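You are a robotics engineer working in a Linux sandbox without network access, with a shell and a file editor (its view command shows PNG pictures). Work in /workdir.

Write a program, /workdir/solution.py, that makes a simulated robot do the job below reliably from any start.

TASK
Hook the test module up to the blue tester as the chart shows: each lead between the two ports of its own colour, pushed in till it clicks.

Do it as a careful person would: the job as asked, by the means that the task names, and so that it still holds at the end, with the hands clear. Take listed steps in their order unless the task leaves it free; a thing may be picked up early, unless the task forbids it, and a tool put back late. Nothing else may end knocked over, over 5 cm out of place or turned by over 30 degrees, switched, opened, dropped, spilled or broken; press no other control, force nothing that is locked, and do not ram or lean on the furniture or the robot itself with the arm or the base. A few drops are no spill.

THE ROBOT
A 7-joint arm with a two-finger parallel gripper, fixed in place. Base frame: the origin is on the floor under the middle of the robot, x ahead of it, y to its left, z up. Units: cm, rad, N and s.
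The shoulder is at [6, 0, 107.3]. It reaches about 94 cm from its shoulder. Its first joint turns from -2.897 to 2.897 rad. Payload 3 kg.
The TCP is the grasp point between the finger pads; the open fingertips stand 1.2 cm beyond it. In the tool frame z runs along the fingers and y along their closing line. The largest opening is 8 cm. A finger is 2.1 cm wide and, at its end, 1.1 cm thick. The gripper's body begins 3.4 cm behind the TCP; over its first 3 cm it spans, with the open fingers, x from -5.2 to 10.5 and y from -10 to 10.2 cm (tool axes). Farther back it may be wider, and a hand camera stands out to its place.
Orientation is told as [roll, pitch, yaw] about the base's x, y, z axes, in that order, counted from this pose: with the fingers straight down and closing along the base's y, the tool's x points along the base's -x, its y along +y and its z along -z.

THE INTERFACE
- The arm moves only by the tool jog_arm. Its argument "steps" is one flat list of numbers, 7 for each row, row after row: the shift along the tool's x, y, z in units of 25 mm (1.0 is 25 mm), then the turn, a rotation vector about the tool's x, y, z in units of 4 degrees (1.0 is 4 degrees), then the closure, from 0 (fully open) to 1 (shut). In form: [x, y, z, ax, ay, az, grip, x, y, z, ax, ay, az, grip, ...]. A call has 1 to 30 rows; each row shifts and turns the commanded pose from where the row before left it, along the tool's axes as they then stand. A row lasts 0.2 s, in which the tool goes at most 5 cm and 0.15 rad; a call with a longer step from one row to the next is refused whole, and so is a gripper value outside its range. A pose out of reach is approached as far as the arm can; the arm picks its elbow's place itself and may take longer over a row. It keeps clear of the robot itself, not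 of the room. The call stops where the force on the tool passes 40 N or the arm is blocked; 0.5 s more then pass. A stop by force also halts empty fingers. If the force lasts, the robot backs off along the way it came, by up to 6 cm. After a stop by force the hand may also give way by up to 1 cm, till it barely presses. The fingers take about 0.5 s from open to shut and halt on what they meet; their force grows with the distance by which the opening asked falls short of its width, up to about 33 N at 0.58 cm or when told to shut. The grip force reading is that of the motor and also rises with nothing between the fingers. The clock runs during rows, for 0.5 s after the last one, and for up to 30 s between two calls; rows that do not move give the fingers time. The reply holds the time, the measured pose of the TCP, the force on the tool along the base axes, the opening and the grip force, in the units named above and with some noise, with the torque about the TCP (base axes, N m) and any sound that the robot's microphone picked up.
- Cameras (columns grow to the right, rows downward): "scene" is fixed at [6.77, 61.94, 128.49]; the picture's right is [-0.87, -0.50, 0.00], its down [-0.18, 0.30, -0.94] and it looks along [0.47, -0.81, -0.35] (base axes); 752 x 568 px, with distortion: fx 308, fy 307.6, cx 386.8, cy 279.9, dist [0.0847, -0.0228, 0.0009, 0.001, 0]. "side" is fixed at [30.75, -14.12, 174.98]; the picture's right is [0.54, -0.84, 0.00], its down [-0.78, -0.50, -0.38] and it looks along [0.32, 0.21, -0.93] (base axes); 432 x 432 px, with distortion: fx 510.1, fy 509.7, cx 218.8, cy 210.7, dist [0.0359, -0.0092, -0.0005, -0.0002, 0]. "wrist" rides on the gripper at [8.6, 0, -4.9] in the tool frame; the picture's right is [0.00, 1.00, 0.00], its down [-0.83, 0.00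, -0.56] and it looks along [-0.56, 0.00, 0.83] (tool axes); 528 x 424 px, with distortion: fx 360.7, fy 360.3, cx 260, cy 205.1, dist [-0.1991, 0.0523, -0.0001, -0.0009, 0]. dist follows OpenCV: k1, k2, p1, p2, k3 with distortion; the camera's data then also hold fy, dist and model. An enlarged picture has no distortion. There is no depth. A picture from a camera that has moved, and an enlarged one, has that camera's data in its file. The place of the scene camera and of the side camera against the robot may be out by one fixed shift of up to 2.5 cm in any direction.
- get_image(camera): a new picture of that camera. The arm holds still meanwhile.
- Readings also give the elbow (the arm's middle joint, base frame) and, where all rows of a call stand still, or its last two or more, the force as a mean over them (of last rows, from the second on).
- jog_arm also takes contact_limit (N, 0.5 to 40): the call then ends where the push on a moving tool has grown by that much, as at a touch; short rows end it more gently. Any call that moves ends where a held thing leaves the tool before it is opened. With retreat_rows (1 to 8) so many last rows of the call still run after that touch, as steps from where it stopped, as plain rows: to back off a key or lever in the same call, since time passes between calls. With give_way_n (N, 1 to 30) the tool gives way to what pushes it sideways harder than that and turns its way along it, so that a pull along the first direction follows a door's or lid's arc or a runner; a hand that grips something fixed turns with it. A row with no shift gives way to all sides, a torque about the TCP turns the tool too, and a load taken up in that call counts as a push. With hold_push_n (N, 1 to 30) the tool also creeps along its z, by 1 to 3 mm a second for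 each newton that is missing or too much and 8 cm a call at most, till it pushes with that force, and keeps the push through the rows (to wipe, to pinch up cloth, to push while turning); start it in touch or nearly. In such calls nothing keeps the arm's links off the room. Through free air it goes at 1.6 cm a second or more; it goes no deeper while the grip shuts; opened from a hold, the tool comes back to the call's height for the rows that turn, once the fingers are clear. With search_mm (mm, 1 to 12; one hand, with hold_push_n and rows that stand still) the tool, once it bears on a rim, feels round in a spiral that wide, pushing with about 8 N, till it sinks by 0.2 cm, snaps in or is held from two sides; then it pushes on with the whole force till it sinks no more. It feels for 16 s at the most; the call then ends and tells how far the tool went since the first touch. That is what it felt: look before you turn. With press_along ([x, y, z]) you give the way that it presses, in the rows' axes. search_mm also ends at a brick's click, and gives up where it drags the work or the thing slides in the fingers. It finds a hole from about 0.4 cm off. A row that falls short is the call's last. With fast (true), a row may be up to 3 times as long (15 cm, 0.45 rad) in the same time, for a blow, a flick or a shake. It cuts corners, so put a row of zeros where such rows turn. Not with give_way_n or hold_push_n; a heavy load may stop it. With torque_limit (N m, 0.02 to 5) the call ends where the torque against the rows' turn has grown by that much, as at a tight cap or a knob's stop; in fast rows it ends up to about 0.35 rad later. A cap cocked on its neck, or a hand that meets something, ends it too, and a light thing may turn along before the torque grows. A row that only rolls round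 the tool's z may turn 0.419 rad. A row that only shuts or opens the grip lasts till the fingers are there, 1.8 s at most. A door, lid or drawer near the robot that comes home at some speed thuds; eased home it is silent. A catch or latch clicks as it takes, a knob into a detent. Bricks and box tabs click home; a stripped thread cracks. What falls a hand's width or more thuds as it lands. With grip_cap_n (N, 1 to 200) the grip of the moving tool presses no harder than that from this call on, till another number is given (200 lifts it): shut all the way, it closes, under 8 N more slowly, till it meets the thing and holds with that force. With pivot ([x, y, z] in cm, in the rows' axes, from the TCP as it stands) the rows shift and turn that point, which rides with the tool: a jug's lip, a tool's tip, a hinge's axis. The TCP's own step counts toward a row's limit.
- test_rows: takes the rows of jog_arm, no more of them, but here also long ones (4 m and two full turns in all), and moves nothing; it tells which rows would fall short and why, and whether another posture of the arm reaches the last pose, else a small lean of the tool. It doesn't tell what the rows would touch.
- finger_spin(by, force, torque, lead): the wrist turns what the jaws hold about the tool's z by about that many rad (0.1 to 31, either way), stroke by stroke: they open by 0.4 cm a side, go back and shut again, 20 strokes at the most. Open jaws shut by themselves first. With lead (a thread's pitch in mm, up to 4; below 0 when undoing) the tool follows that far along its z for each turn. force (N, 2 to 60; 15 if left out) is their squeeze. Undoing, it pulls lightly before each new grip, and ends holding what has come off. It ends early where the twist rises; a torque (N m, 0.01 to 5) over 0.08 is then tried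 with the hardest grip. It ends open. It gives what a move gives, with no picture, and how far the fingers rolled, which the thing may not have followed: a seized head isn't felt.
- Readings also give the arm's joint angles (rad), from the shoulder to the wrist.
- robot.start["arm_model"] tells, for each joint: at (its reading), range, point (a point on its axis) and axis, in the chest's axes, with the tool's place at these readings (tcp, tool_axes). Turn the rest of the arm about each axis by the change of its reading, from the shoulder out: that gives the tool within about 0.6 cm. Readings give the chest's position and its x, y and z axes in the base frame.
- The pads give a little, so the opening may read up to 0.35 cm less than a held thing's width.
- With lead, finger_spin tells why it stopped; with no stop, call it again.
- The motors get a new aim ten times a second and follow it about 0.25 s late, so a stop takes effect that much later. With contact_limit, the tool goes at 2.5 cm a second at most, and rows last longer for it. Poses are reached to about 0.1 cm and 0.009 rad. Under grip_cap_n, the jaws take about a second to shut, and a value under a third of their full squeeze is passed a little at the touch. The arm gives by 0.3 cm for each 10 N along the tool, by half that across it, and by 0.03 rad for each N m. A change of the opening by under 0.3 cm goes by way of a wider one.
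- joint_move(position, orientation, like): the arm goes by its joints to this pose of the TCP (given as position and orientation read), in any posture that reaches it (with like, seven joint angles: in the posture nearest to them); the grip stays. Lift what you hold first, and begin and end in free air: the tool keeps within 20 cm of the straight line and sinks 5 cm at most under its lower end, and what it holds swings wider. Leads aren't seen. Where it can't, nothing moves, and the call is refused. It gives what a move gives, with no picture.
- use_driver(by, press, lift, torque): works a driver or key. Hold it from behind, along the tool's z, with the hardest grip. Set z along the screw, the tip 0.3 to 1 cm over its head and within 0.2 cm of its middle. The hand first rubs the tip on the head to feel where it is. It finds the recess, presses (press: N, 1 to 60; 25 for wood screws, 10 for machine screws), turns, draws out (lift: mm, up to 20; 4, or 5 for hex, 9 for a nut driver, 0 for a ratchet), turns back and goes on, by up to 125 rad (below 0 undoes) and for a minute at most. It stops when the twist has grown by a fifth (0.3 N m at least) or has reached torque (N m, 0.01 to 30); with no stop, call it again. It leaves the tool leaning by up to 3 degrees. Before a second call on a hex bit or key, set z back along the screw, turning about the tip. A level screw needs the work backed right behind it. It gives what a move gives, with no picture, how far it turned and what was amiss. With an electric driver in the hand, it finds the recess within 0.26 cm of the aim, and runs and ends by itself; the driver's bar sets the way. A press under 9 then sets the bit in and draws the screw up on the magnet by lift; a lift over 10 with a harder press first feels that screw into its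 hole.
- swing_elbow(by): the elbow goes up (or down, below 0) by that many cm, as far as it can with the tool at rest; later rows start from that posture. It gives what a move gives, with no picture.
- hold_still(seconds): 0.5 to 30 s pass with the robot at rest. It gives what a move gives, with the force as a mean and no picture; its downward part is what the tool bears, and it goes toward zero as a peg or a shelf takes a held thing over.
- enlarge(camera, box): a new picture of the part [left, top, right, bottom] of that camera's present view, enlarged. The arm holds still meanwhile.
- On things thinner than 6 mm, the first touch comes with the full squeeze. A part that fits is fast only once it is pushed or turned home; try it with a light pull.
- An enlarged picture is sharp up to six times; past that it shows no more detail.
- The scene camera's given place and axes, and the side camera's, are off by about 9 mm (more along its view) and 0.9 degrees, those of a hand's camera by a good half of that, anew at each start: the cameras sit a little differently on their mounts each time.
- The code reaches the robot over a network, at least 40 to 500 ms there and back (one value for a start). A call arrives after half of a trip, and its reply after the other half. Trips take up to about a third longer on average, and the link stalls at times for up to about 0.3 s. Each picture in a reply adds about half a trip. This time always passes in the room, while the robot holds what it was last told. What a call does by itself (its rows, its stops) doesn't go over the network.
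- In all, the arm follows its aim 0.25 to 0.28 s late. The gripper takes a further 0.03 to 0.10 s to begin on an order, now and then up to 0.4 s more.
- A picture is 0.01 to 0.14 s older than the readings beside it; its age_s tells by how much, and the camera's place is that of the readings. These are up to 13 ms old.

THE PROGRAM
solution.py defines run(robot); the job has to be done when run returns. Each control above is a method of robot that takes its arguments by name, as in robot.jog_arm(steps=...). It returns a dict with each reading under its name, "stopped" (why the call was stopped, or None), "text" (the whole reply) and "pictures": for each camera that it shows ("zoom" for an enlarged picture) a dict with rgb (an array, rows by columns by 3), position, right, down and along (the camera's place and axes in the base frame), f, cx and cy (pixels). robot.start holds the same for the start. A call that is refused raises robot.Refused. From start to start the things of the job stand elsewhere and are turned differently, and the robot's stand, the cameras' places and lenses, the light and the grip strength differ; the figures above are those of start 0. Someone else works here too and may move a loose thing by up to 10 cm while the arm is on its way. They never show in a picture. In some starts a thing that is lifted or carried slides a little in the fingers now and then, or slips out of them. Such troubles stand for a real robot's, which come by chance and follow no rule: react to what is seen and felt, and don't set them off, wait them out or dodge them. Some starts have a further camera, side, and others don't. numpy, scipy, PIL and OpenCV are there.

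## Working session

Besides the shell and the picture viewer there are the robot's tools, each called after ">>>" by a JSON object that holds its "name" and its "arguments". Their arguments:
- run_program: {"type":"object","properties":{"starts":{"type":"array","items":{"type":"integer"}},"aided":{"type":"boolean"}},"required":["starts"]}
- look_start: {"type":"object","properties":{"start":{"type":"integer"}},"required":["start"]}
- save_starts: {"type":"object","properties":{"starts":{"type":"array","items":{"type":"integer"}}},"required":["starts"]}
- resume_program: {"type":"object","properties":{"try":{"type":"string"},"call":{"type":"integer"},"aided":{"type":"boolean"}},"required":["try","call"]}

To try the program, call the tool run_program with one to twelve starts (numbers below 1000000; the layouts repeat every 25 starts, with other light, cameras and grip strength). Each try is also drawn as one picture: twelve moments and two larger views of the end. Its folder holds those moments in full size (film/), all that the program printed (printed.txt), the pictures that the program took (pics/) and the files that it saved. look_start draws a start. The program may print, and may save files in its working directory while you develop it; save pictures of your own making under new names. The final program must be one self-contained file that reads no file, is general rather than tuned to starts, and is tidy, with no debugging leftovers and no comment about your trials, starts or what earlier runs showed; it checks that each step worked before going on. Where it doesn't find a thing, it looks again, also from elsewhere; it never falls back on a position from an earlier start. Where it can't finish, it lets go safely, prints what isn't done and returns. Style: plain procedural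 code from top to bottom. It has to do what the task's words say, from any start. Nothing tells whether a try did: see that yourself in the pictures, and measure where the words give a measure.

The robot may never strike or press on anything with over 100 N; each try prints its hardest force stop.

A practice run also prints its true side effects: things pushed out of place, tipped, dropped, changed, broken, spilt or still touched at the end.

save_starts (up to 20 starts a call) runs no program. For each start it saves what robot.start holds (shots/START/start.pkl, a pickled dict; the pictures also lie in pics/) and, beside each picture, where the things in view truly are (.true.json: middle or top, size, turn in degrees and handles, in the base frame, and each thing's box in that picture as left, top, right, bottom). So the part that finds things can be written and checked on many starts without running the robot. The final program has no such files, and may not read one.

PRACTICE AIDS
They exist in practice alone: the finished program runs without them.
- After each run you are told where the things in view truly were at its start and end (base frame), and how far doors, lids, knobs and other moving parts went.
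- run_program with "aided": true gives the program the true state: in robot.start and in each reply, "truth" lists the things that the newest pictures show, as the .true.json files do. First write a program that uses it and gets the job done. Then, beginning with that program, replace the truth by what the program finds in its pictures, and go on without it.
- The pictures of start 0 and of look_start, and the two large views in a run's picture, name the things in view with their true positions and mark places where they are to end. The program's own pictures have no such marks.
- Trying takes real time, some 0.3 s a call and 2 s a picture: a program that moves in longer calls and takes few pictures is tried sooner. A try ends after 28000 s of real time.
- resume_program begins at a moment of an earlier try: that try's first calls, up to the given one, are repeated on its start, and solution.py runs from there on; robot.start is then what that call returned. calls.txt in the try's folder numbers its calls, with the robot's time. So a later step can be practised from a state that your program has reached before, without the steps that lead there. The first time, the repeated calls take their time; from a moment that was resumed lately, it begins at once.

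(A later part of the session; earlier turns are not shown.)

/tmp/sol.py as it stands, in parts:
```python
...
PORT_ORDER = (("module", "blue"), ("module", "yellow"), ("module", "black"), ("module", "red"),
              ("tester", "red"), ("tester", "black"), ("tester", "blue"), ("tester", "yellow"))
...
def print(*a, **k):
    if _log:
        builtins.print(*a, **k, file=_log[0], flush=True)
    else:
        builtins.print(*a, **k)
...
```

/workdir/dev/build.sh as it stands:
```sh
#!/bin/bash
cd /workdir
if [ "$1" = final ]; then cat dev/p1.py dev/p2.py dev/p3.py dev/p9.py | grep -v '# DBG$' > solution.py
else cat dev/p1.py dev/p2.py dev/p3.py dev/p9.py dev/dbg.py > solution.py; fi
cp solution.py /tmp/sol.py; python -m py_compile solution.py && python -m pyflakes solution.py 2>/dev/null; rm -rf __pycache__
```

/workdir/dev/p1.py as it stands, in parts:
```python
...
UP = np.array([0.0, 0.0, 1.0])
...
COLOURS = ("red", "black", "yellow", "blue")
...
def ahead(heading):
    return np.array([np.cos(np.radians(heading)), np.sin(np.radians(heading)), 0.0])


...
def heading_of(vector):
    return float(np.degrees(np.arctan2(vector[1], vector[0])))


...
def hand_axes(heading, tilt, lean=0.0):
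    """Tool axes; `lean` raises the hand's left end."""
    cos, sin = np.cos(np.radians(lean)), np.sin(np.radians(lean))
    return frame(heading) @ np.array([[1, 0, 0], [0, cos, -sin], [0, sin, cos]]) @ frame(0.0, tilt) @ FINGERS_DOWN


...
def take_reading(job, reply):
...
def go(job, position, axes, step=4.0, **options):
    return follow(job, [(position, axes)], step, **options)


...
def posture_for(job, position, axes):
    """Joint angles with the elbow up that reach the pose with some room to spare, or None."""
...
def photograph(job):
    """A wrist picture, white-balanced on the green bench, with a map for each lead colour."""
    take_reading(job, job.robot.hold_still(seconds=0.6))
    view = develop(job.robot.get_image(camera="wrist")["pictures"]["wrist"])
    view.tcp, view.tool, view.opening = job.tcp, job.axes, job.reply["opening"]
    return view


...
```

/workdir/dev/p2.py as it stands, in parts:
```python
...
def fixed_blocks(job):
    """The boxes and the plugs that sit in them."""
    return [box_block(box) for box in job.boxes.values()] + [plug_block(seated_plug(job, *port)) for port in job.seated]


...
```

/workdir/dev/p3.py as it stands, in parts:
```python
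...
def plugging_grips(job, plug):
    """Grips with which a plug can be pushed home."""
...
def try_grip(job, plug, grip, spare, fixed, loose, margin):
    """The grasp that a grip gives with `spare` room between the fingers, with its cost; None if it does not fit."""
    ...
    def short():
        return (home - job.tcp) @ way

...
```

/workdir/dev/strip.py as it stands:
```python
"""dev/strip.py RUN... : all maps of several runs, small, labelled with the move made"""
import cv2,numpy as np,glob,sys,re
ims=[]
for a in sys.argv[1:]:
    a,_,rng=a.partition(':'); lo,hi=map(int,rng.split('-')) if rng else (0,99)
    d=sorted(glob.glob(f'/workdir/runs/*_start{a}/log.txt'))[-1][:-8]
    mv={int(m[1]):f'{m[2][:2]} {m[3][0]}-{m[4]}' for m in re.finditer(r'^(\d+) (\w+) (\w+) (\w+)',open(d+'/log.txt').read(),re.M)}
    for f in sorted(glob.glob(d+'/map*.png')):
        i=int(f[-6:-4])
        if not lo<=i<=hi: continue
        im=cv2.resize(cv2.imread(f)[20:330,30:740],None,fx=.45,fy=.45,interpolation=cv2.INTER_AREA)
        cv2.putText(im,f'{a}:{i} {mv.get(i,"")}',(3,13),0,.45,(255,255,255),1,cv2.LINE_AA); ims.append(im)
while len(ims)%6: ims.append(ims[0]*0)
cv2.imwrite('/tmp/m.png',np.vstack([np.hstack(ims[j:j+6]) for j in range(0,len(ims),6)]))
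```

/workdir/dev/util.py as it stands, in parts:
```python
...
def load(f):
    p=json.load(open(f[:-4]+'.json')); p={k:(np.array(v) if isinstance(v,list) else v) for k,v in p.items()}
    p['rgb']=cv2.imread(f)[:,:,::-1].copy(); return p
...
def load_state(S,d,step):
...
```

View /tmp/m.png

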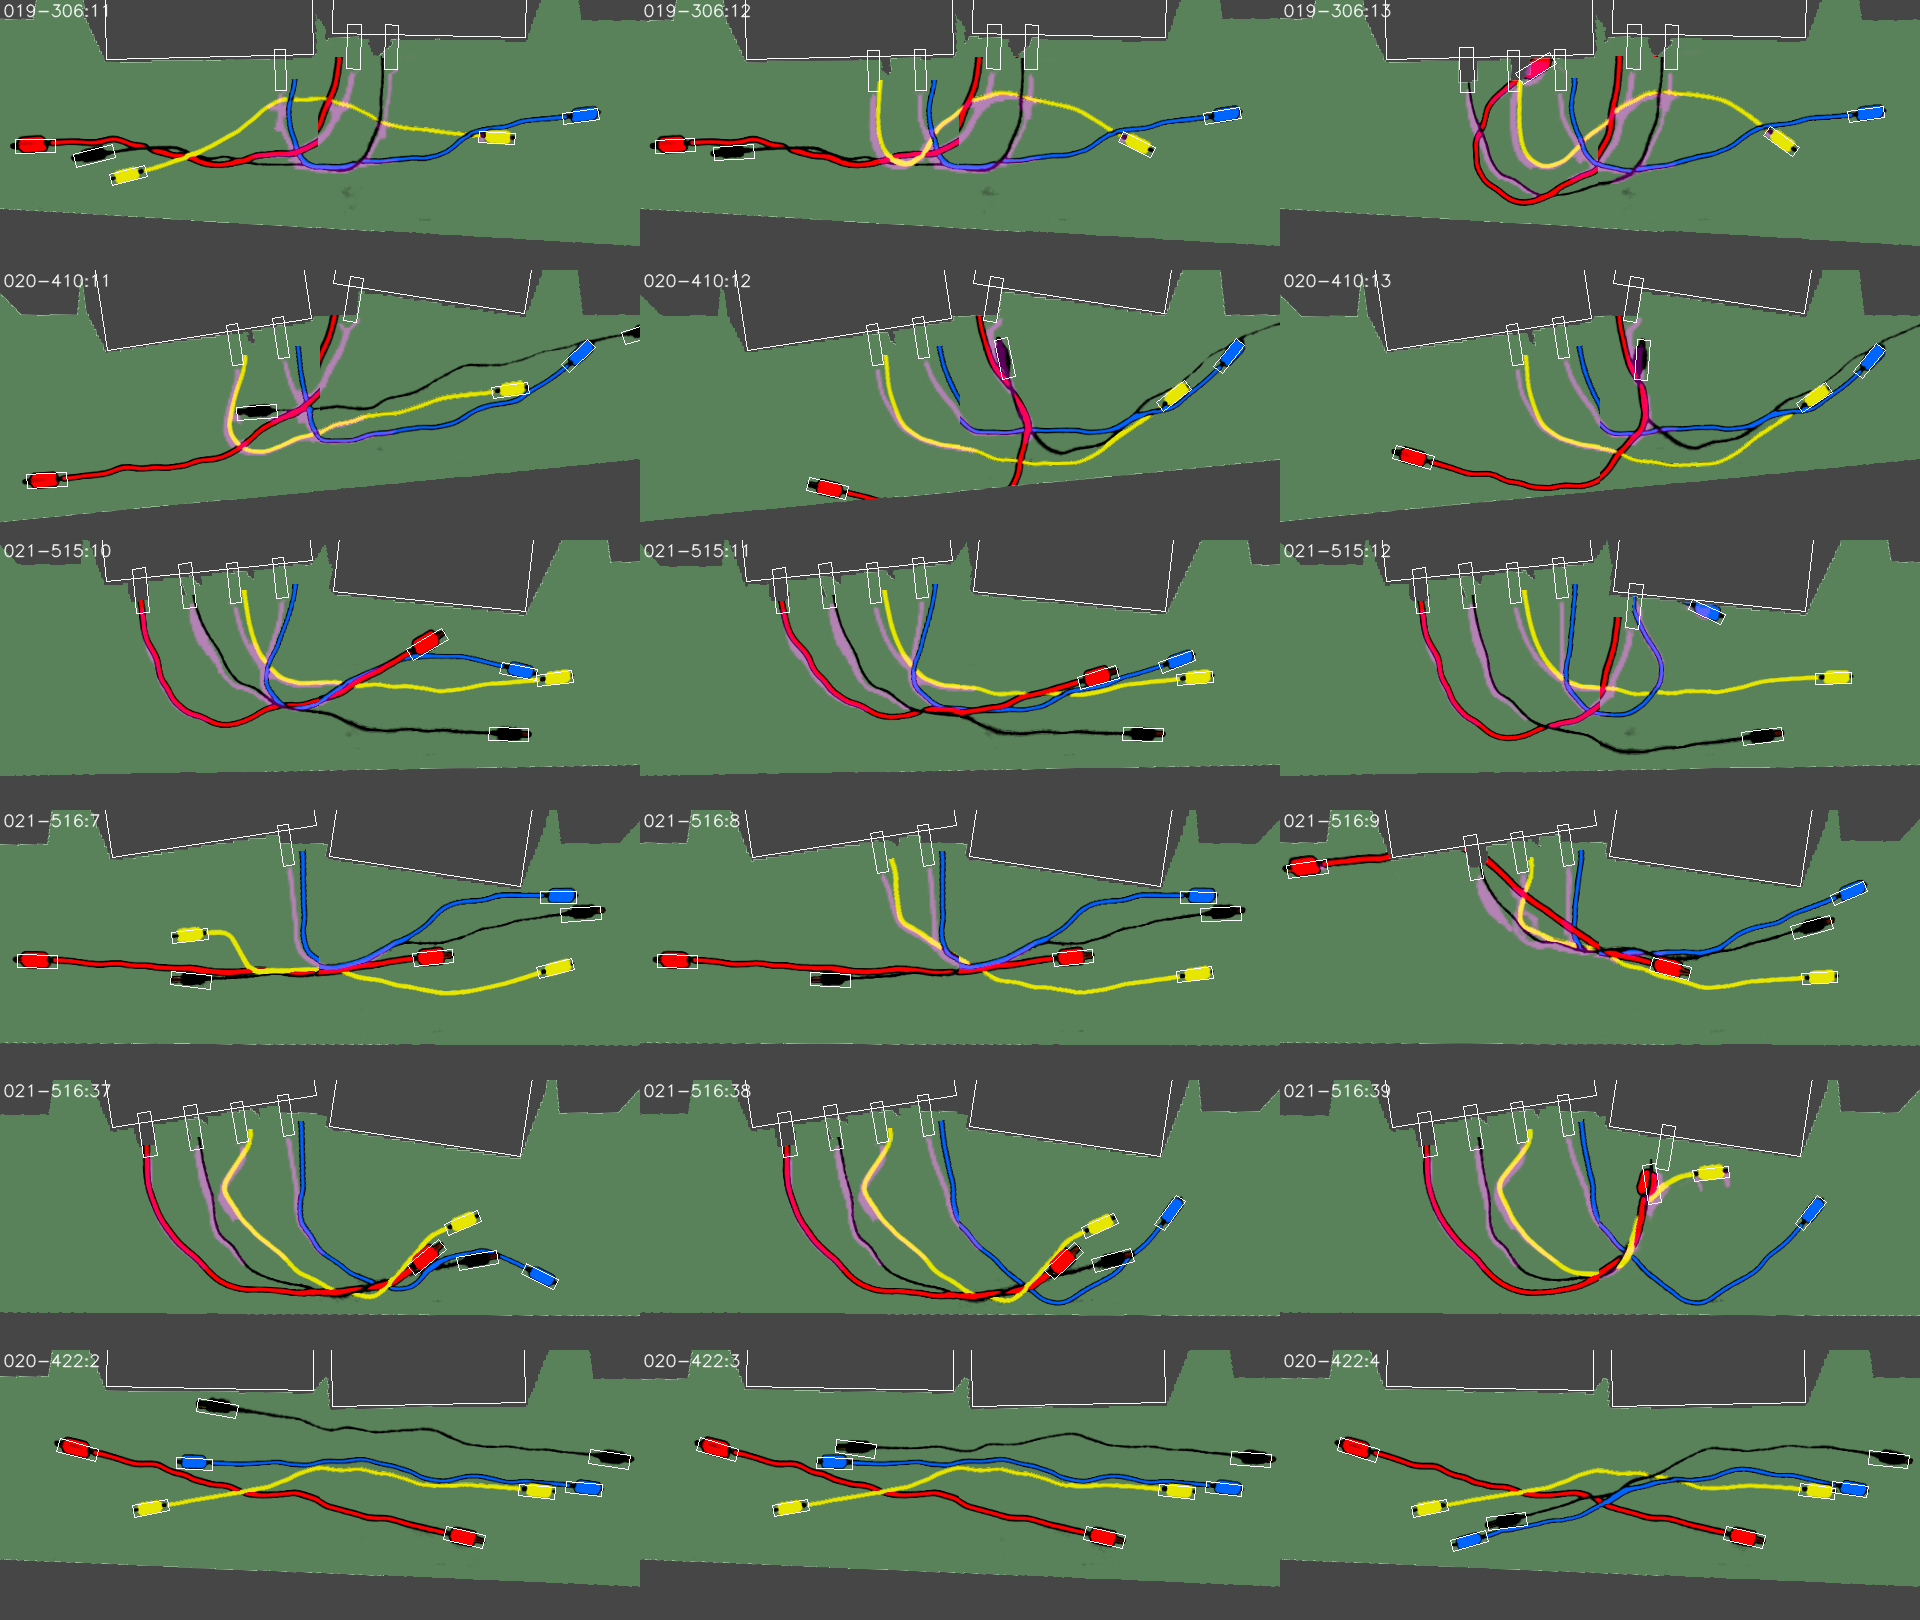

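```bash
cd /workdir; cat runs/021_start512/log.txt | cut -c1-190 | grep -v '^  look\|^  push\|carry h.*True\|rake end' | sed -n 14,110p; python dev/strip.py 512
```

```text
  grip 1.57 [ 0.05 -0.   -0.02] F[1.5, 0.0, -0.5] c0.5 body-1 turn 0 tilt 4.0 op 3.5 cov False
   pl m-yellow 2.0+0.1
4 plug_in module yellow t 258.2 7 / 7
  grip 1.57 [0.01 0.05 0.08] F[-0.5, -0.4, -0.4] c0.0 body1 turn 0 tilt 20.0 op 3.5 cov False
   pl m-black 0.0+0.0
5 plug_in module black t 331.1 6 / 6
  grip 1.93 [ 0.07 -0.01 -0.05] F[-0.4, 0.8, 0.7] c0.0 body1 turn 0 tilt 20.0 op 3.8 cov False
   pl m-red 0.0+0.0
6 plug_in module red t 398.6 5 / 5
  grip 1.93 [-0.03 -0.08  0.05] F[-0.8, 0.6, 2.6] c0.0 body1 turn 0 tilt 20.0 op 3.8 cov False
   pl t-red 0.0+2.8   sh t-black 1.5+1.0   sh t-red 2.0+3.7
7 shift tester black t 464.3 4 / 4
  grip 1.94 [0.04 0.03 0.02] F[0.2, -0.2, -0.7] c0.1 body0 turn 0 tilt 4.0 op 3.8 cov False
   pl t-red 0.0+5.4   sh t-blue 1.5+9.2   sh t-red 2.0+6.3   ra t-blue 2.0+2.7   sh t-yellow 3.0+1.4   sh t-black 3.5+1.4   ra t-yellow 3.5+1.6   ra t-black 4.0+3.7
8 shift tester yellow t 518.6 4 / 4
  grip 1.56 [-0.03  0.01  0.04] F[-0.3, 0.3, -0.1] c0.1 body0 turn 0 tilt 4.0 op 3.5 cov False
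   pl t-red 0.0+6.3   sh t-blue 1.5+8.9   sh t-red 2.0+7.3   ra t-blue 2.0+3.0   sh t-black 3.5+1.7   ra t-black 4.0+4.1   ra t-red 4.5+9.2
9 rake tester blue t 569.4 4 / 4
  rake down [ 0.09 -0.09 -0.06] False 5 [-2. -2.  0.]
   pl t-red 0.0+7.3   sh t-blue 1.5+9.9   sh t-red 2.0+8.3   sh t-black 3.5+1.5   ra t-black 4.0+3.2   ra t-red 4.5+10.6   sh t-yellow 5.0+1.6
10 shift tester black t 601.1 4 / 4
  grip 1.92 [-0.09  0.02  0.04] F[-0.2, -0.8, 1.5] c0.8 body1 turn 0 tilt 4.0 op 3.8 cov False
   pl t-red 0.0+7.6   sh t-blue 1.5+10.8   sh t-red 2.0+8.5   ra t-black 4.0+4.5   ra t-red 4.5+13.8   sh t-yellow 5.0+7.1   sh t-black 5.5+1.7   ra t-yellow 5.5+1.6   ra t-blue 6.0+5.2
11 rake tester yellow t 650.3 4 / 4
  rake down [-0.01 -0.05 -0.02] False 5 [-2. -2.  0.]
   pl t-red 0.0+10.7   sh t-blue 1.5+12.4   sh t-red 2.0+11.6   ra t-black 4.0+3.5   ra t-red 4.5+13.9   sh t-yellow 5.0+7.5   sh t-black 5.5+2.0   ra t-blue 6.0+6.1
12 shift tester black t 683.5 4 / 4
  grip 1.95 [-0.05 -0.07  0.05] F[-0.2, 0.0, -0.4] c0.9 body0 turn -15 tilt 4.0 op 4.4 cov False
   pl t-red 0.0+8.0   sh t-blue 1.5+12.5   sh t-red 2.0+8.8   ra t-black 4.0+2.6   ra t-red 4.5+13.2   sh t-yellow 5.0+3.5   ra t-blue 6.0+6.1
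13 rake tester black t 731.2 4 / 4
  rake down [ 0.08  0.12 -0.05] False 5 [-1. -3.  0.]
   pl t-red 0.0+8.8   sh t-blue 1.5+12.7   sh t-red 2.0+9.5   ra t-red 4.5+13.5   sh t-yellow 5.0+6.7   ra t-black 6.0+4.0   ra t-blue 6.0+6.1   sh t-black 7.5+1.8   ra t-yellow 7.5+1.8
14 plug_in tester red t 765.3 4 / 4
  grip 2.26 [-0.01 -0.11  0.04] F[0.9, 0.8, 2.7] c1.0 body1 turn 0 tilt 30.0 op 3.8 cov False
   sh t-blue 1.5+13.5   pl t-red 2.0+9.4   sh t-red 2.0+9.0   ra t-red 4.5+17.8   sh t-yellow 5.0+6.4   ra t-black 6.0+3.8   ra t-blue 6.0+6.1   sh t-black 7.5+1.1   ra t-yellow 7.5+1.8
15 shift tester black t 809.7 4 / 4
  grip 1.93 [ 0.03 -0.05 -0.04] F[0.3, 0.1, -0.4] c0.3 body0 turn 0 tilt 4.0 op 3.8 cov False
   sh t-blue 1.5+13.3   pl t-red 2.0+8.5   sh t-red 2.0+8.2   ra t-red 4.5+12.6   sh t-yellow 5.0+4.8   ra t-black 6.0+2.8   ra t-blue 6.0+6.0   ra t-yellow 7.5+1.9
16 rake tester black t 859.5 4 / 4
  rake down [0.   0.09 0.03] False 5 [ 1. -3.  0.]
   sh t-blue 1.5+13.5   pl t-red 2.0+9.5   sh t-red 2.0+9.0   ra t-red 4.5+12.5   sh t-yellow 5.0+6.4   ra t-blue 6.0+6.0   ra t-yellow 7.5+1.9   ra t-black 8.0+3.8
17 rake tester yellow t 893.5 4 / 4
  rake down [ 0.24  0.01 -0.07] False 5 [-2. -2.  0.]
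   sh t-blue 1.5+14.6   pl t-red 2.0+10.5   sh t-red 2.0+10.1   sh t-yellow 3.5+5.9   ra t-red 4.5+12.2   ra t-blue 6.0+6.7   ra t-yellow 8.0+2.3   ra t-black 8.0+2.8
18 shift tester yellow t 927.5 4 / 4
  grip 0.39 [0.02 0.08 0.06] F[0.3, -0.2, 0.8] c3.9 boot3 turn 15 tilt 4.0 op 3.4 cov False
   sh t-blue 1.5+11.7   pl t-red 2.0+9.7   sh t-red 2.0+8.9   ra t-red 4.5+inf   sh t-yellow 5.5+5.6   ra t-blue 6.0+7.9   ra t-yellow 8.0+2.5   ra t-black 8.0+3.4   sh t-black 9.5+0.4
19 shift tester black t 975.9 4 / 4
  grip 1.93 [ 0.05  0.06 -0.  ] F[0.8, -0.3, 0.2] c0.1 body0 turn 0 tilt 4.0 op 3.8 cov False
   sh t-blue 1.5+12.1   pl t-red 2.0+8.5   sh t-red 2.0+8.1   ra t-red 4.5+inf   sh t-yellow 5.5+5.2   ra t-blue 6.0+7.9   ra t-yellow 8.0+2.5   ra t-black 8.0+2.9   pl t-black 10.0+0.0
20 plug_in tester black t 1025.8 4 / 4
  grip 1.93 [-0.05  0.09  0.04] F[-0.1, 0.0, -0.1] c0.0 body1 turn 0 tilt 30.0 op 3.8 cov False
   pl t-red 1.0+7.0   sh t-blue 1.5+7.1   sh t-red 2.0+6.0   sh t-yellow 3.5+4.0   ra t-red 4.5+inf   ra t-blue 5.0+8.4   ra t-yellow 6.0+3.5
21 shift tester yellow t 1091.7 3 / 3
  grip 0.4 [0.02 0.02 0.04] F[-0.4, 0.2, 0.4] c4.0 lead6 turn 30 tilt 4.0 op 4.1 cov False
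   pl t-red 1.0+10.5   sh t-blue 1.5+7.4   sh t-red 2.0+9.8   ra t-red 4.5+inf   ra t-blue 5.0+7.9   sh t-yellow 5.5+6.7   ra t-yellow 6.0+5.0
22 shift tester blue t 1137.2 3 / 3
  grip 0.38 [ 0.06 -0.07  0.12] F[1.3, -1.9, 4.4] c6.3 boot3 turn 165 tilt 4.0 op 3.4 cov False
   pl t-red 1.0+10.0   sh t-red 2.0+9.3   sh t-blue 3.5+0.7
23 shift tester blue t 1192.2 3 / 3
  grip 1.57 [ 0.03 -0.1   0.05] F[0.2, -0.6, -0.1] c0.1 body0 turn 0 tilt 4.0 op 3.5 cov False
   pl t-red 1.0+12.4   sh t-red 2.0+12.1   ra t-red 4.5+inf   ra t-blue 5.0+5.2   sh t-yellow 5.5+6.3   sh t-blue 5.5+2.0   ra t-yellow 6.0+3.7
24 shift tester blue t 1243.7 3 / 3
  grip 1.58 [ 0.11 -0.05  0.05] F[-0.5, -0.4, 0.1] c1.5 body0 turn 0 tilt 4.0 op 3.5 cov False
   pl t-red 1.0+3.0   sh t-red 2.0+1.7
25 shift tester red t 1295.5 3 / 3
  grip 1.97 [-0.   -0.03 -0.06] F[0.7, 1.1, 3.1] c1.1 body-1 turn -15 tilt 17.0 op 4.4 cov False
   pl t-red 1.0+3.6   sh t-red 4.0+1.7   ra t-red 4.5+5.9
26 plug_in tester red t 1345.2 3 / 3
  grip 1.95 [-0.03  0.1   0.01] F[1.0, 0.8, 1.0] c3.6 body1 turn 16 tilt 30.0 op 4.5 cov False
   pl t-blue 0.0+0.8
27 plug_in tester blue t 1412.2 2 / 2
  grip 1.57 [ 0.08  0.06 -0.07] F[1.0, 0.6, 0.0] c0.0 body1 turn 0 tilt 30.0 op 3.5 cov False
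   pl t-yellow 0.0+0.0
28 plug_in tester yellow t 1479.2 1 / 1
  grip 1.56 [-0.02  0.04 -0.04] F[-0.1, 0.2, -0.3] c0.0 body1 turn 0 tilt 30.0 op 3.5 cov False
  check m-red q1.00 out -0.18  check m-black q0.52 out -0.09  check m-yellow q1.00 out -0.01  check m-blue q1.00 out -0.11
  check t-red q1.00 out -0.10  check t-black q0.78 out 0.03  check t-yellow q1.00 out -0.12  check t-blue q1.00 out -0.19
All four leads are plugged in.
```

View /tmp/m.png

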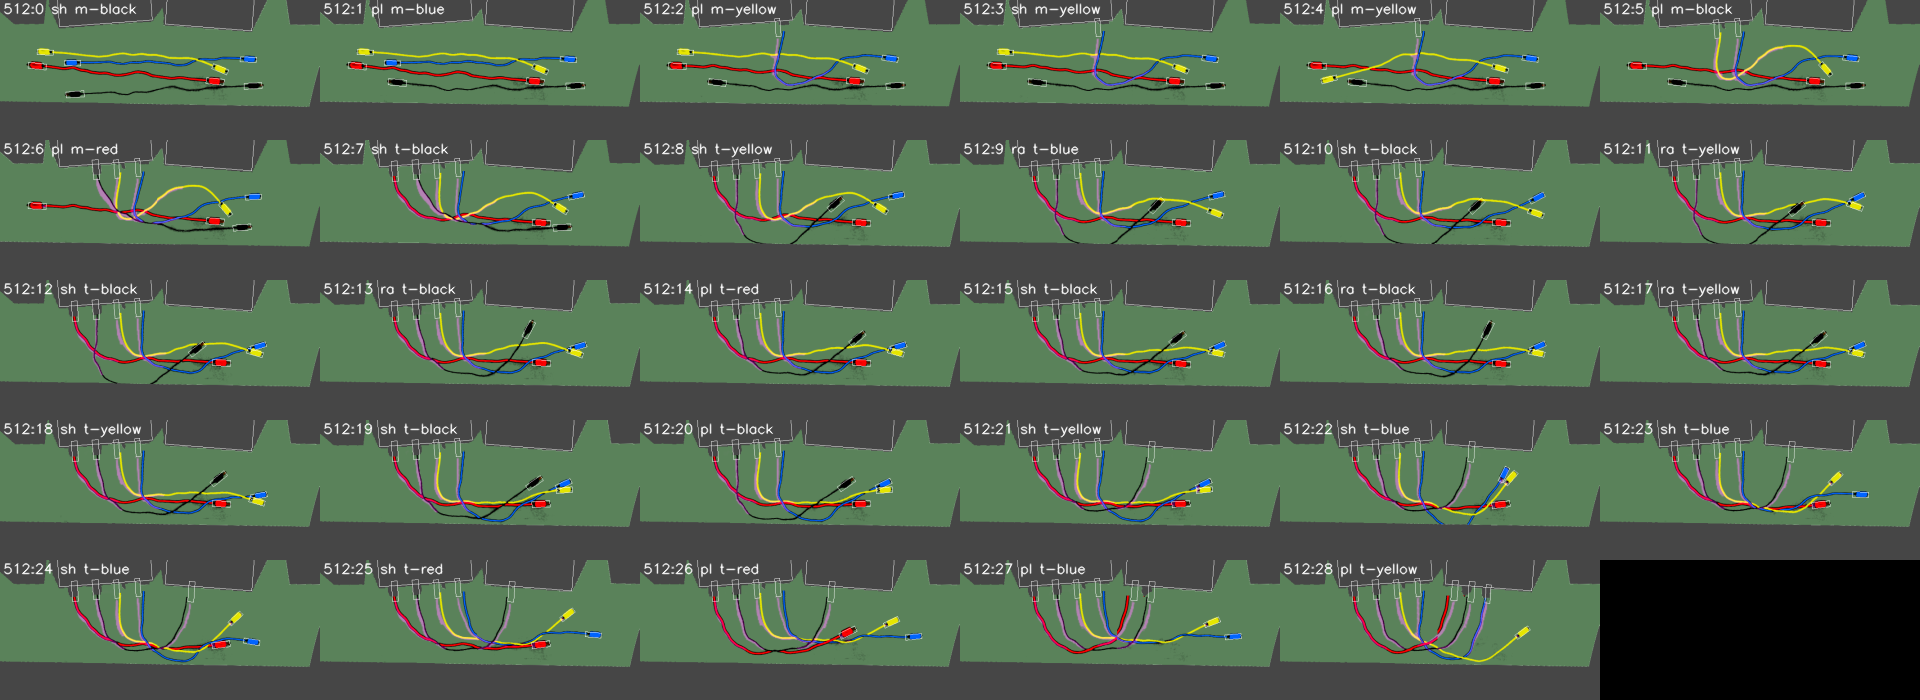

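```bash
cd /workdir; cat > /tmp/order.py <<'E'
import sys,glob,re,os; sys.path.insert(0,'/tmp')
from sol import PORT_ORDER
for d in sorted(glob.glob('runs/0*_start*')):
    f=d+'/log.txt'
    if not os.path.exists(f): continue
    log=open(f).read()
    mv=[(int(m[1]),m[2],(m[3],m[4])) for m in re.finditer(r'^(\d+) (\w+) (\w+) (\w+) t ',log,re.M)]
    blocks=re.split(r'^\d+ \w+ \w+ \w+ t ',log,flags=re.M)[1:]
    seated=[];s=''
    for (i,a,port),b in zip(mv,blocks):
        if a!='plug_in': continue
        ok=bool(re.search(r'snaps [1-9]',b))
        late=[p for p in seated if PORT_ORDER.index(p)>PORT_ORDER.index(port) and (p[0]==port[0] or port==PORT_ORDER[0])]
        if late:
            lean=re.search(r'seating lean (-?\d+) room ([-\d.]+)',b)
            s+=f" [{i} {port[0][0]}-{port[1]} after {','.join(p[0][0]+'-'+p[1][:3] for p in late)} {'ok' if ok else 'FAIL:'+('nogrip' if 'carry h' not in b else 'carry' if 'push' not in b else 'push')} {lean.groups() if lean else ''}]"
        if ok: seated.append(port)
    if s: print(d[5:],len(set(seated)),s)
E
python /tmp/order.py | cut -c1-600
```

```text
Traceback (most recent call last):
  File "/tmp/order.py", line 13, in <module>
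    late=[p for p in seated if PORT_ORDER.index(p)>PORT_ORDER.index(port) and (p[0]==port[0] or port==PORT_ORDER[0])]
                               ~~~~~~~~~~~~~~~~^^^
ValueError: tuple.index(x): x not in tuple
```

```bash
cd /workdir; sed -i "s/if a!='plug_in': continue/if a!='plug_in' or port not in PORT_ORDER: continue/" /tmp/order.py; python /tmp/order.py | cut -c1-600;  grep -h 'seating lean' -B8 runs/02[01]*/log.txt | grep 'plug_in\|seating' | awk '/plug_in/{p=$3" "$4} /seating/{print p,$3}' | sort | uniq -c | sort -k2,3 -k4n | tr '\n' ';' | tr -s ' '
```

```text
021_start512 8  [26 t-red after t-bla ok ]
021_start516 5  [41 t-red after t-bla FAIL:nogrip ] [42 t-red after t-bla FAIL:carry ]
 1 module blue -33; 1 module blue -27; 2 module blue -24; 3 module blue -21; 5 module blue -18; 1 module blue -12; 1 module blue -9; 1 tester black 15; 1 tester red 9; 4 tester red 12; 2 tester red 18; 1 tester red 24;
```

```bash
cd /workdir; p(){ echo "== $1"; awk -v t=$2 '$2>=t && $2<t+45 {printf "%s:%s:%s ",$1,$2,substr($4,1,4)}' runs/$1/calls.txt; echo; }; p 021_start515 599.6; p 021_start516 418.8; grep -A4 '^12 plug' runs/019_start306/log.txt; grep -A4 '^3 shift' runs/020_start422/log.txt; p 019_start306 $(grep '^12 plug' runs/019_start306/log.txt | cut -d' ' -f6); p 020_start422 $(grep '^3 shift' runs/020_start422/log.txt | cut -d' ' -f6); ls runs/*/pics 2>/dev/null | wc -l; ls -d runs/*/pics | head -30; du -sh runs; df -h /workdir | tail -1
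```

```text
== 021_start515
324:599.6:hold 325:599.8:get_ 326:605.2:join 327:606.3:jog_ 328:608.9:jog_ 329:610.1:hold 330:610.3:get_ 331:613.1:jog_ 332:614.3:hold 333:614.5:get_ 334:616.1:jog_ 335:616.9:jog_ 336:617.8:jog_ 337:618.6:jog_ 338:620.6:jog_ 339:621.5:jog_ 340:622.5:jog_ 341:634.0:jog_ 342:636.0:jog_ 343:637.3:hold 344:637.4:get_ 345:639.8:jog_ 346:640.6:jog_ 347:641.5:jog_ 348:642.3:jog_ 349:643.2:jog_ 350:644.0:jog_ 
== 021_start516
242:418.8:hold 243:418.8:get_ 244:424.5:join 245:426.1:jog_ 246:428.6:jog_ 247:429.8:hold 248:429.9:get_ 249:432.6:jog_ 250:433.8:hold 251:433.9:get_ 252:435.6:jog_ 253:436.4:jog_ 254:437.2:jog_ 255:437.9:jog_ 256:439.9:jog_ 257:441.1:jog_ 258:450.9:jog_ 259:452.7:jog_ 260:453.4:jog_ 261:454.2:jog_ 262:455.4:hold 263:455.5:get_ 264:457.4:jog_ 
12 plug_in module black t 609.2 4 / 4
  look q0.83 d[-0.1  -0.05  0.01] h4.8 r-0.0
  look q0.82 d[-0.08 -0.04  0.02] h3.5 r-2.0
  grip 1.95 [ 0.03 -0.08 -0.02] F[0.3, 0.1, -0.1] c0.9 body1 turn 0 tilt 20.0 op 3.8 cov False
  carry h0.0 True None 1.94 F[0.2, 0.2, -0.5] q[ 1.7  0.9 -0.5  1.7  0.5  0.4  0.1]
3 shift module black t 156.6 8 / 8
  look q0.58 d[-0.22  0.03 -0.01] h6.9 r0.1
  look q0.57 d[-0.21  0.03 -0.02] h8.4 r2.9
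  grip 2.13 [ 0.05  0.01 -0.06] F[0.2, 0.0, 1.0] c2.9 body0 turn 225 tilt 27.0 op 6.7 cov False
  carry h0.0 True None 2.07 F[0.1, -0.3, 0.4] q[ 1.2  0.6 -0.7  2.3 -0.2  0.6  2.1]
== 019_start306
353:609.2:hold 354:609.3:get_ 355:614.4:join 356:616.0:jog_ 357:617.2:hold 358:617.3:get_ 359:618.7:jog_ 360:620.0:hold 361:620.0:get_ 362:621.8:jog_ 363:622.6:jog_ 364:623.4:jog_ 365:624.3:jog_ 366:626.3:jog_ 367:627.1:jog_ 368:628.0:jog_ 369:629.0:jog_ 370:642.3:jog_ 371:644.3:jog_ 372:645.1:jog_ 373:646.0:jog_ 374:647.2:hold 375:647.3:get_ 376:649.8:jog_ 377:650.7:jog_ 378:651.5:jog_ 379:652.3:jog_ 380:653.1:jog_ 381:654.0:jog_ 
== 020_start422
90:156.6:hold 91:156.7:get_ 92:168.5:join 93:169.5:jog_ 94:172.1:jog_ 95:173.2:hold 96:173.3:get_ 97:176.1:jog_ 98:177.3:hold 99:177.3:get_ 100:178.9:jog_ 101:179.7:jog_ 102:181.7:jog_ 103:187.4:jog_ 104:194.9:jog_ 105:197.3:jog_ 106:198.3:jog_ 107:199.5:jog_ 108:200.8:jog_ 
0
506M	runs
/dev/vda        252G  2.1G   80G   3% /ls: cannot access 'runs/*/pics': No such file or directory
```

```bash
cd /workdir; cp solution.py dev/solution_run021.py; for i in 1 2 3; do cp dev/p$i.py dev/p${i}_run021.py; done; cat dev/p1.py > solution.py; cat >> solution.py <<'E'


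def run(robot):
    job = SimpleNamespace(robot=robot, grip=1.0, snaps=0)
    take_reading(job, robot.start)
    job.aim = (job.tcp, job.axes)
    start, axes = job.aim
    heading = heading_of(axes[:, 1]) - 90.0
    print(job.reply["opening"], heading)
    photograph(job)
    for height in (3.0, 7.0):
        go(job, start + height * UP - 0.2 * height * ahead(heading), axes, step=2.0, contact_limit=4.0)
        photograph(job)
    for height in (7.0, 12.0):
        go(job, start + height * UP - 1.5 * ahead(heading), hand_axes(heading, 0.0), step=2.0, contact_limit=4.0)
        photograph(job)
    for tilt in (55.0, 80.0):
        go(job, start + 16.0 * UP - 1.5 * ahead(heading), hand_axes(heading, tilt), step=2.0, contact_limit=4.0)
        photograph(job)
    print(job.reply["opening"])
E
```

```text
(no output)
```

>>> {"name": "resume_program", "arguments": {"try": "021_start516", "call": 257}}

```text
start 516: the program ran to its end; ended at 473 s after 20 calls; force stops 0; side effects: rig black lead module is still touched; rig red lead is still touched; picture: runs/022_start516/film.png
truly, at the start (base frame, cm): red lead middle [55.2, 11.9, 74.7]; red plug middle [57.3, 41.7, 75.0], turned 177.0 degrees; red plug middle [54.9, -17.9, 75.0], turned 0.0 degrees; black lead middle [56.3, -7.3, 74.7]; black plug middle [51.4, 21.9, 75.0], turned 175.0 degrees; black plug middle [60.8, -36.5, 75.0], turned 166.0 degrees; yellow lead middle [54.3, -3.6, 74.4]; yellow plug middle [69.3, 20.6, 74.9], turned -119.0 degrees; yellow plug middle [52.1, -31.1, 74.8], turned 18.0 degrees; blue lead middle [63.4, 2.0, 74.3]; blue plug middle [64.6, 31.4, 74.8], turned 2.0 degrees; blue plug middle [62.3, -27.5, 74.8], turned 4.0 degrees; blue tester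 middle [74.7, -14.0, 80.5], turned -99.0 degrees
truly, at the end (base frame, cm): red lead middle [53.0, 17.5, 83.5]; red plug middle [54.8, 35.0, 76.9], turned 156.0 degrees; red plug middle [53.7, -7.2, 75.0], turned 2.0 degrees; black lead middle [54.2, -2.4, 77.7]; black plug middle [50.7, 21.0, 92.2], turned 93.0 degrees; black plug middle [59.8, -30.9, 75.0], turned -176.0 degrees; yellow lead middle [54.1, -3.0, 74.3]; yellow plug middle [69.3, 15.0, 74.8], turned -153.0 degrees; yellow plug middle [51.8, -31.0, 74.8], turned 5.0 degrees; blue lead middle [58.2, -1.1, 74.7]; blue plug middle [68.5, 19.7, 74.9], turned -104.0 degrees; blue plug middle [61.8, -29.3, 74.8], turned -172.0 degrees; test module middle [78.0, 19.7, 78.4], turned -81.0 degrees; blue tester middle [74.7, -14.0, 80.5], turned -99.0 degrees
2.16 -267.98297810198983
2.21
```

```bash
cd /workdir; ls runs/022_start516/pics | grep png | tr '\n' ' '; cat > /tmp/mont.py <<'E'
import sys,cv2,numpy as np
ims=[]
for f in sys.argv[2:]:
    im=cv2.resize(cv2.imread(f),(440,353),interpolation=cv2.INTER_AREA); cv2.putText(im,f[-30:].replace('/pics',''),(3,14),0,.45,(255,255,255),1,cv2.LINE_AA); ims.append(im)
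n=int(sys.argv[1])
while len(ims)%n: ims.append(ims[0]*0)
cv2.imwrite('/tmp/m.png',np.vstack([np.hstack(ims[j:j+n]) for j in range(0,len(ims),n)]))
E
python /tmp/mont.py 4 $(ls runs/022_start516/pics/*wrist.png | tail -7)
```

```text
300_wrist.png 303_wrist.png 306_wrist.png 309_wrist.png 313_wrist.png 316_wrist.png 319_wrist.png 
```

View /tmp/m.png

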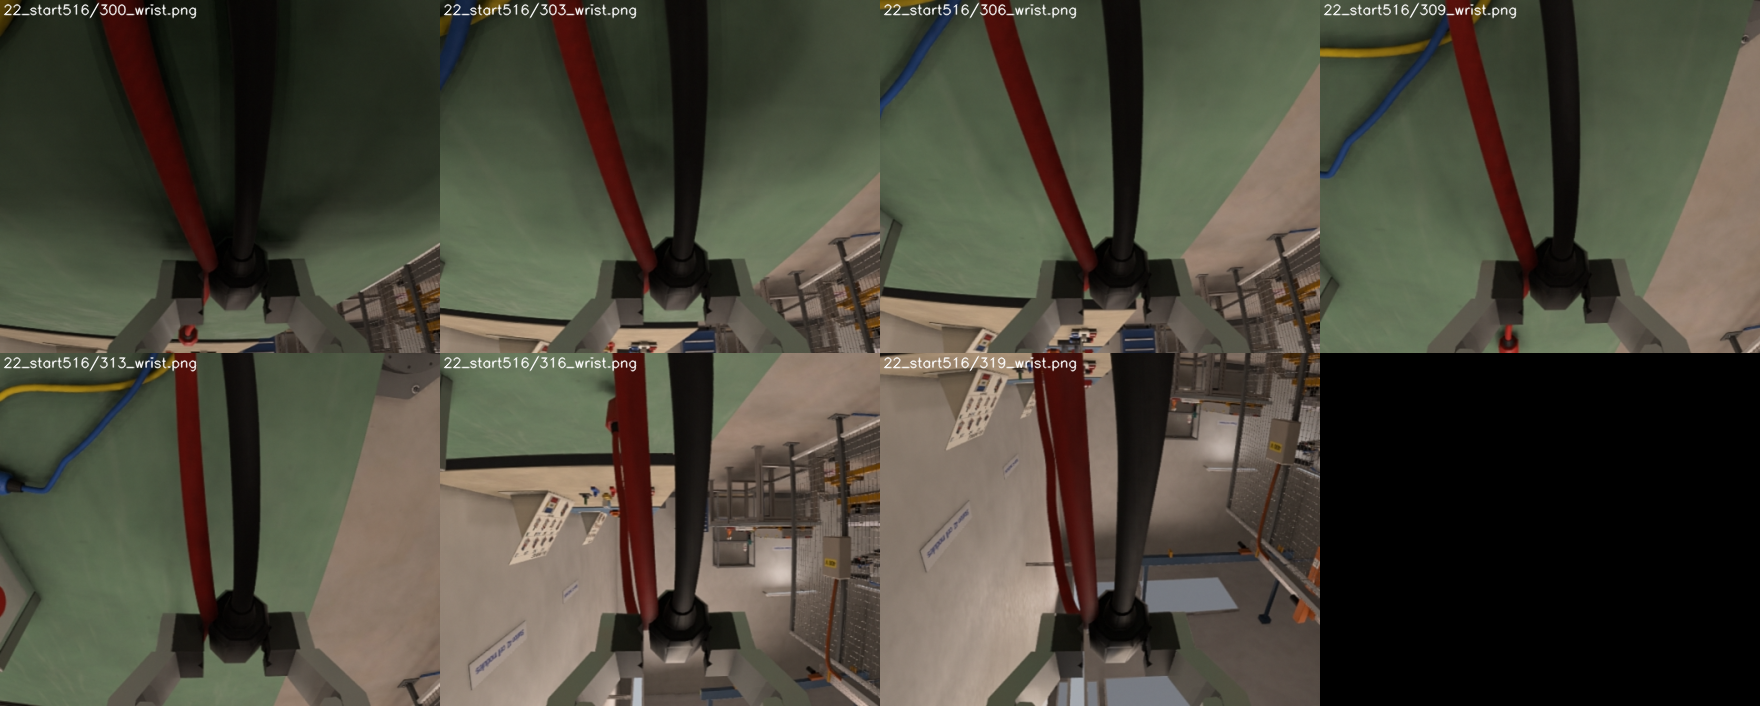

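```bash
cd /workdir; mkdir -p dev/keep; cp -r runs/022_start516/pics dev/keep/pinch516; dev/build.sh; cat > /tmp/tr.py <<'E'
import sys,glob,re,pickle,gzip; sys.path.insert(0,'dev'); sys.path.insert(0,'/tmp')
from util import *; import sol as S; from sol import *
import collections
C=collections.Counter(); short=[]
for f in sorted(glob.glob('runs/019_start*/state*')+glob.glob('runs/02[01]_start*/state*')):
    st=pickle.load(gzip.open(f))
    for p in st['plugs']:
        C[p.colour,min(len(p.lead)//8,4)]+=1
        if len(p.lead)<16: short.append(f[5:8]+'-'+f[14:17]+':'+f[-9:-7]+p.port[0][0]+p.colour[:3]+str(len(p.lead)))
for c in COLOURS: print(c,[C[c,i] for i in range(5)])
print(' '.join(short))
for step in (14,15,25):
    job=load_state(S,'runs/021_start516',step); p=[q for q in job.plugs if q.port==('tester','red')][0]
    print(step,p.middle.round(1),round(p.heading),p.ready)
    for g in plugging_grips(job,p):
        gr=try_grip(job,p,g,0.9,fixed_blocks(job),[],0.1)
        print('  ',g.turn,gr and [None if (j:=posture_for(job,gr.position+h*UP,gr.axes)) is None else j.round(1) for h in (0,9)])
print(job.robot.start['arm_model']['range'])
E
python /tmp/tr.py
```

```text
red [2, 11, 29, 5, 800]
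black [2, 24, 23, 13, 760]
yellow [4, 1, 24, 11, 809]
blue [1, 10, 16, 6, 692]
019-302:10mred8 019-302:11mred8 019-302:11tyel4 019-302:12tyel4 019-305:10tyel6 019-306:23mred12 019-313:04tblu8 019-313:06tblu1 019-314:11mred8 019-314:12mred9 019-314:12mbla11 019-314:13mred9 019-314:13mbla11 019-314:14mred8 019-314:14mbla12 019-314:15mred9 019-314:16mred9 019-316:09mbla12 019-316:10mbla12 020-401:14tbla8 020-401:16tblu15 020-401:17tblu9 020-401:18tblu10 020-401:19tblu9 020-401:20tblu9 020-401:21tblu10 020-410:05mbla15 020-410:08mbla14 020-410:12mred5 020-410:17tbla3 020-410:18tbla3 020-410:26tbla14 020-424:02tbla12 021-502:09mred9 021-502:10mred10 021-505:06tyel7 021-506:05mbla12 021-508:00myel10 021-513:22mbla13 021-513:23mbla13 021-513:24mbla13 021-513:25mbla9 021-513:26mbla9 021-513:27mbla9 021-515:12tblu11 021-515:13tblu11 021-515:14tblu11 021-516:32tbla8 021-516:33tbla8 021-516:34tbla11 021-516:35tbla8 021-516:36tbla8 021-516:37tbla8 021-516:38tbla8 021-516:39tred1
14 [48.8 -8.2 75. ] -52 True
   0 [array([ 1. ,  0.9, -1.1,  2.6, -0.8, -0.5,  2. ]), None]
   -8 [array([ 1. ,  0.8, -1. ,  2.6, -0.7, -0.3,  2. ]), None]
   8 [array([ 0.8,  0.8, -0.8,  2.7, -0.2, -0.5,  1.2]), None]
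   -16 [array([ 0.9,  0.7, -1. ,  2.6, -0.6, -0.1,  2. ]), array([ 1.2,  0.4, -1.3,  2.7, -0.9,  0.2,  2. ])]
   16 [None, None]
15 [48.6 -8.4 75. ] -47 False
   0 [array([ 0.9,  0.9, -1. ,  2.7, -0.5, -0.5,  1.6]), None]
   -8 [array([ 1. ,  0.9, -1.1,  2.6, -0.8, -0.4,  2. ]), None]
   8 [None, None]
   -16 [array([ 1. ,  0.8, -1. ,  2.6, -0.7, -0.2,  2. ]), None]
   16 [None, array([ 0.6,  0.3, -0.5,  2.8,  0.4, -0.4,  0.2])]
25 [57.3 -4.9 75. ] -21 False
   0 [None, array([ 0.4,  0.3, -0.4,  2.6,  0.3, -0.3,  0.2])]
   -8 [array([ 0.5,  0.7, -0.5,  2.5, -0. , -0.4,  0.7]), None]
   8 [None, array([ 0.1,  0.3, -0.2,  2.6,  0.2, -0.3,  0.1])]
   -16 [array([ 0.9,  0.9, -1. ,  2.4, -0.8, -0.4,  1.8]), None]
   16 [None, array([-0.1,  0.3,  0. ,  2.6, -0. , -0.3, -0. ])]
[[-2.86234, 2.86234], [-1.72788, 1.72788], [-2.86234, 2.86234], [0.10472, 3.03687], [-2.86234, 2.86234], [-0.57596, 3.12414], [-3.64774, 2.07694]]
```

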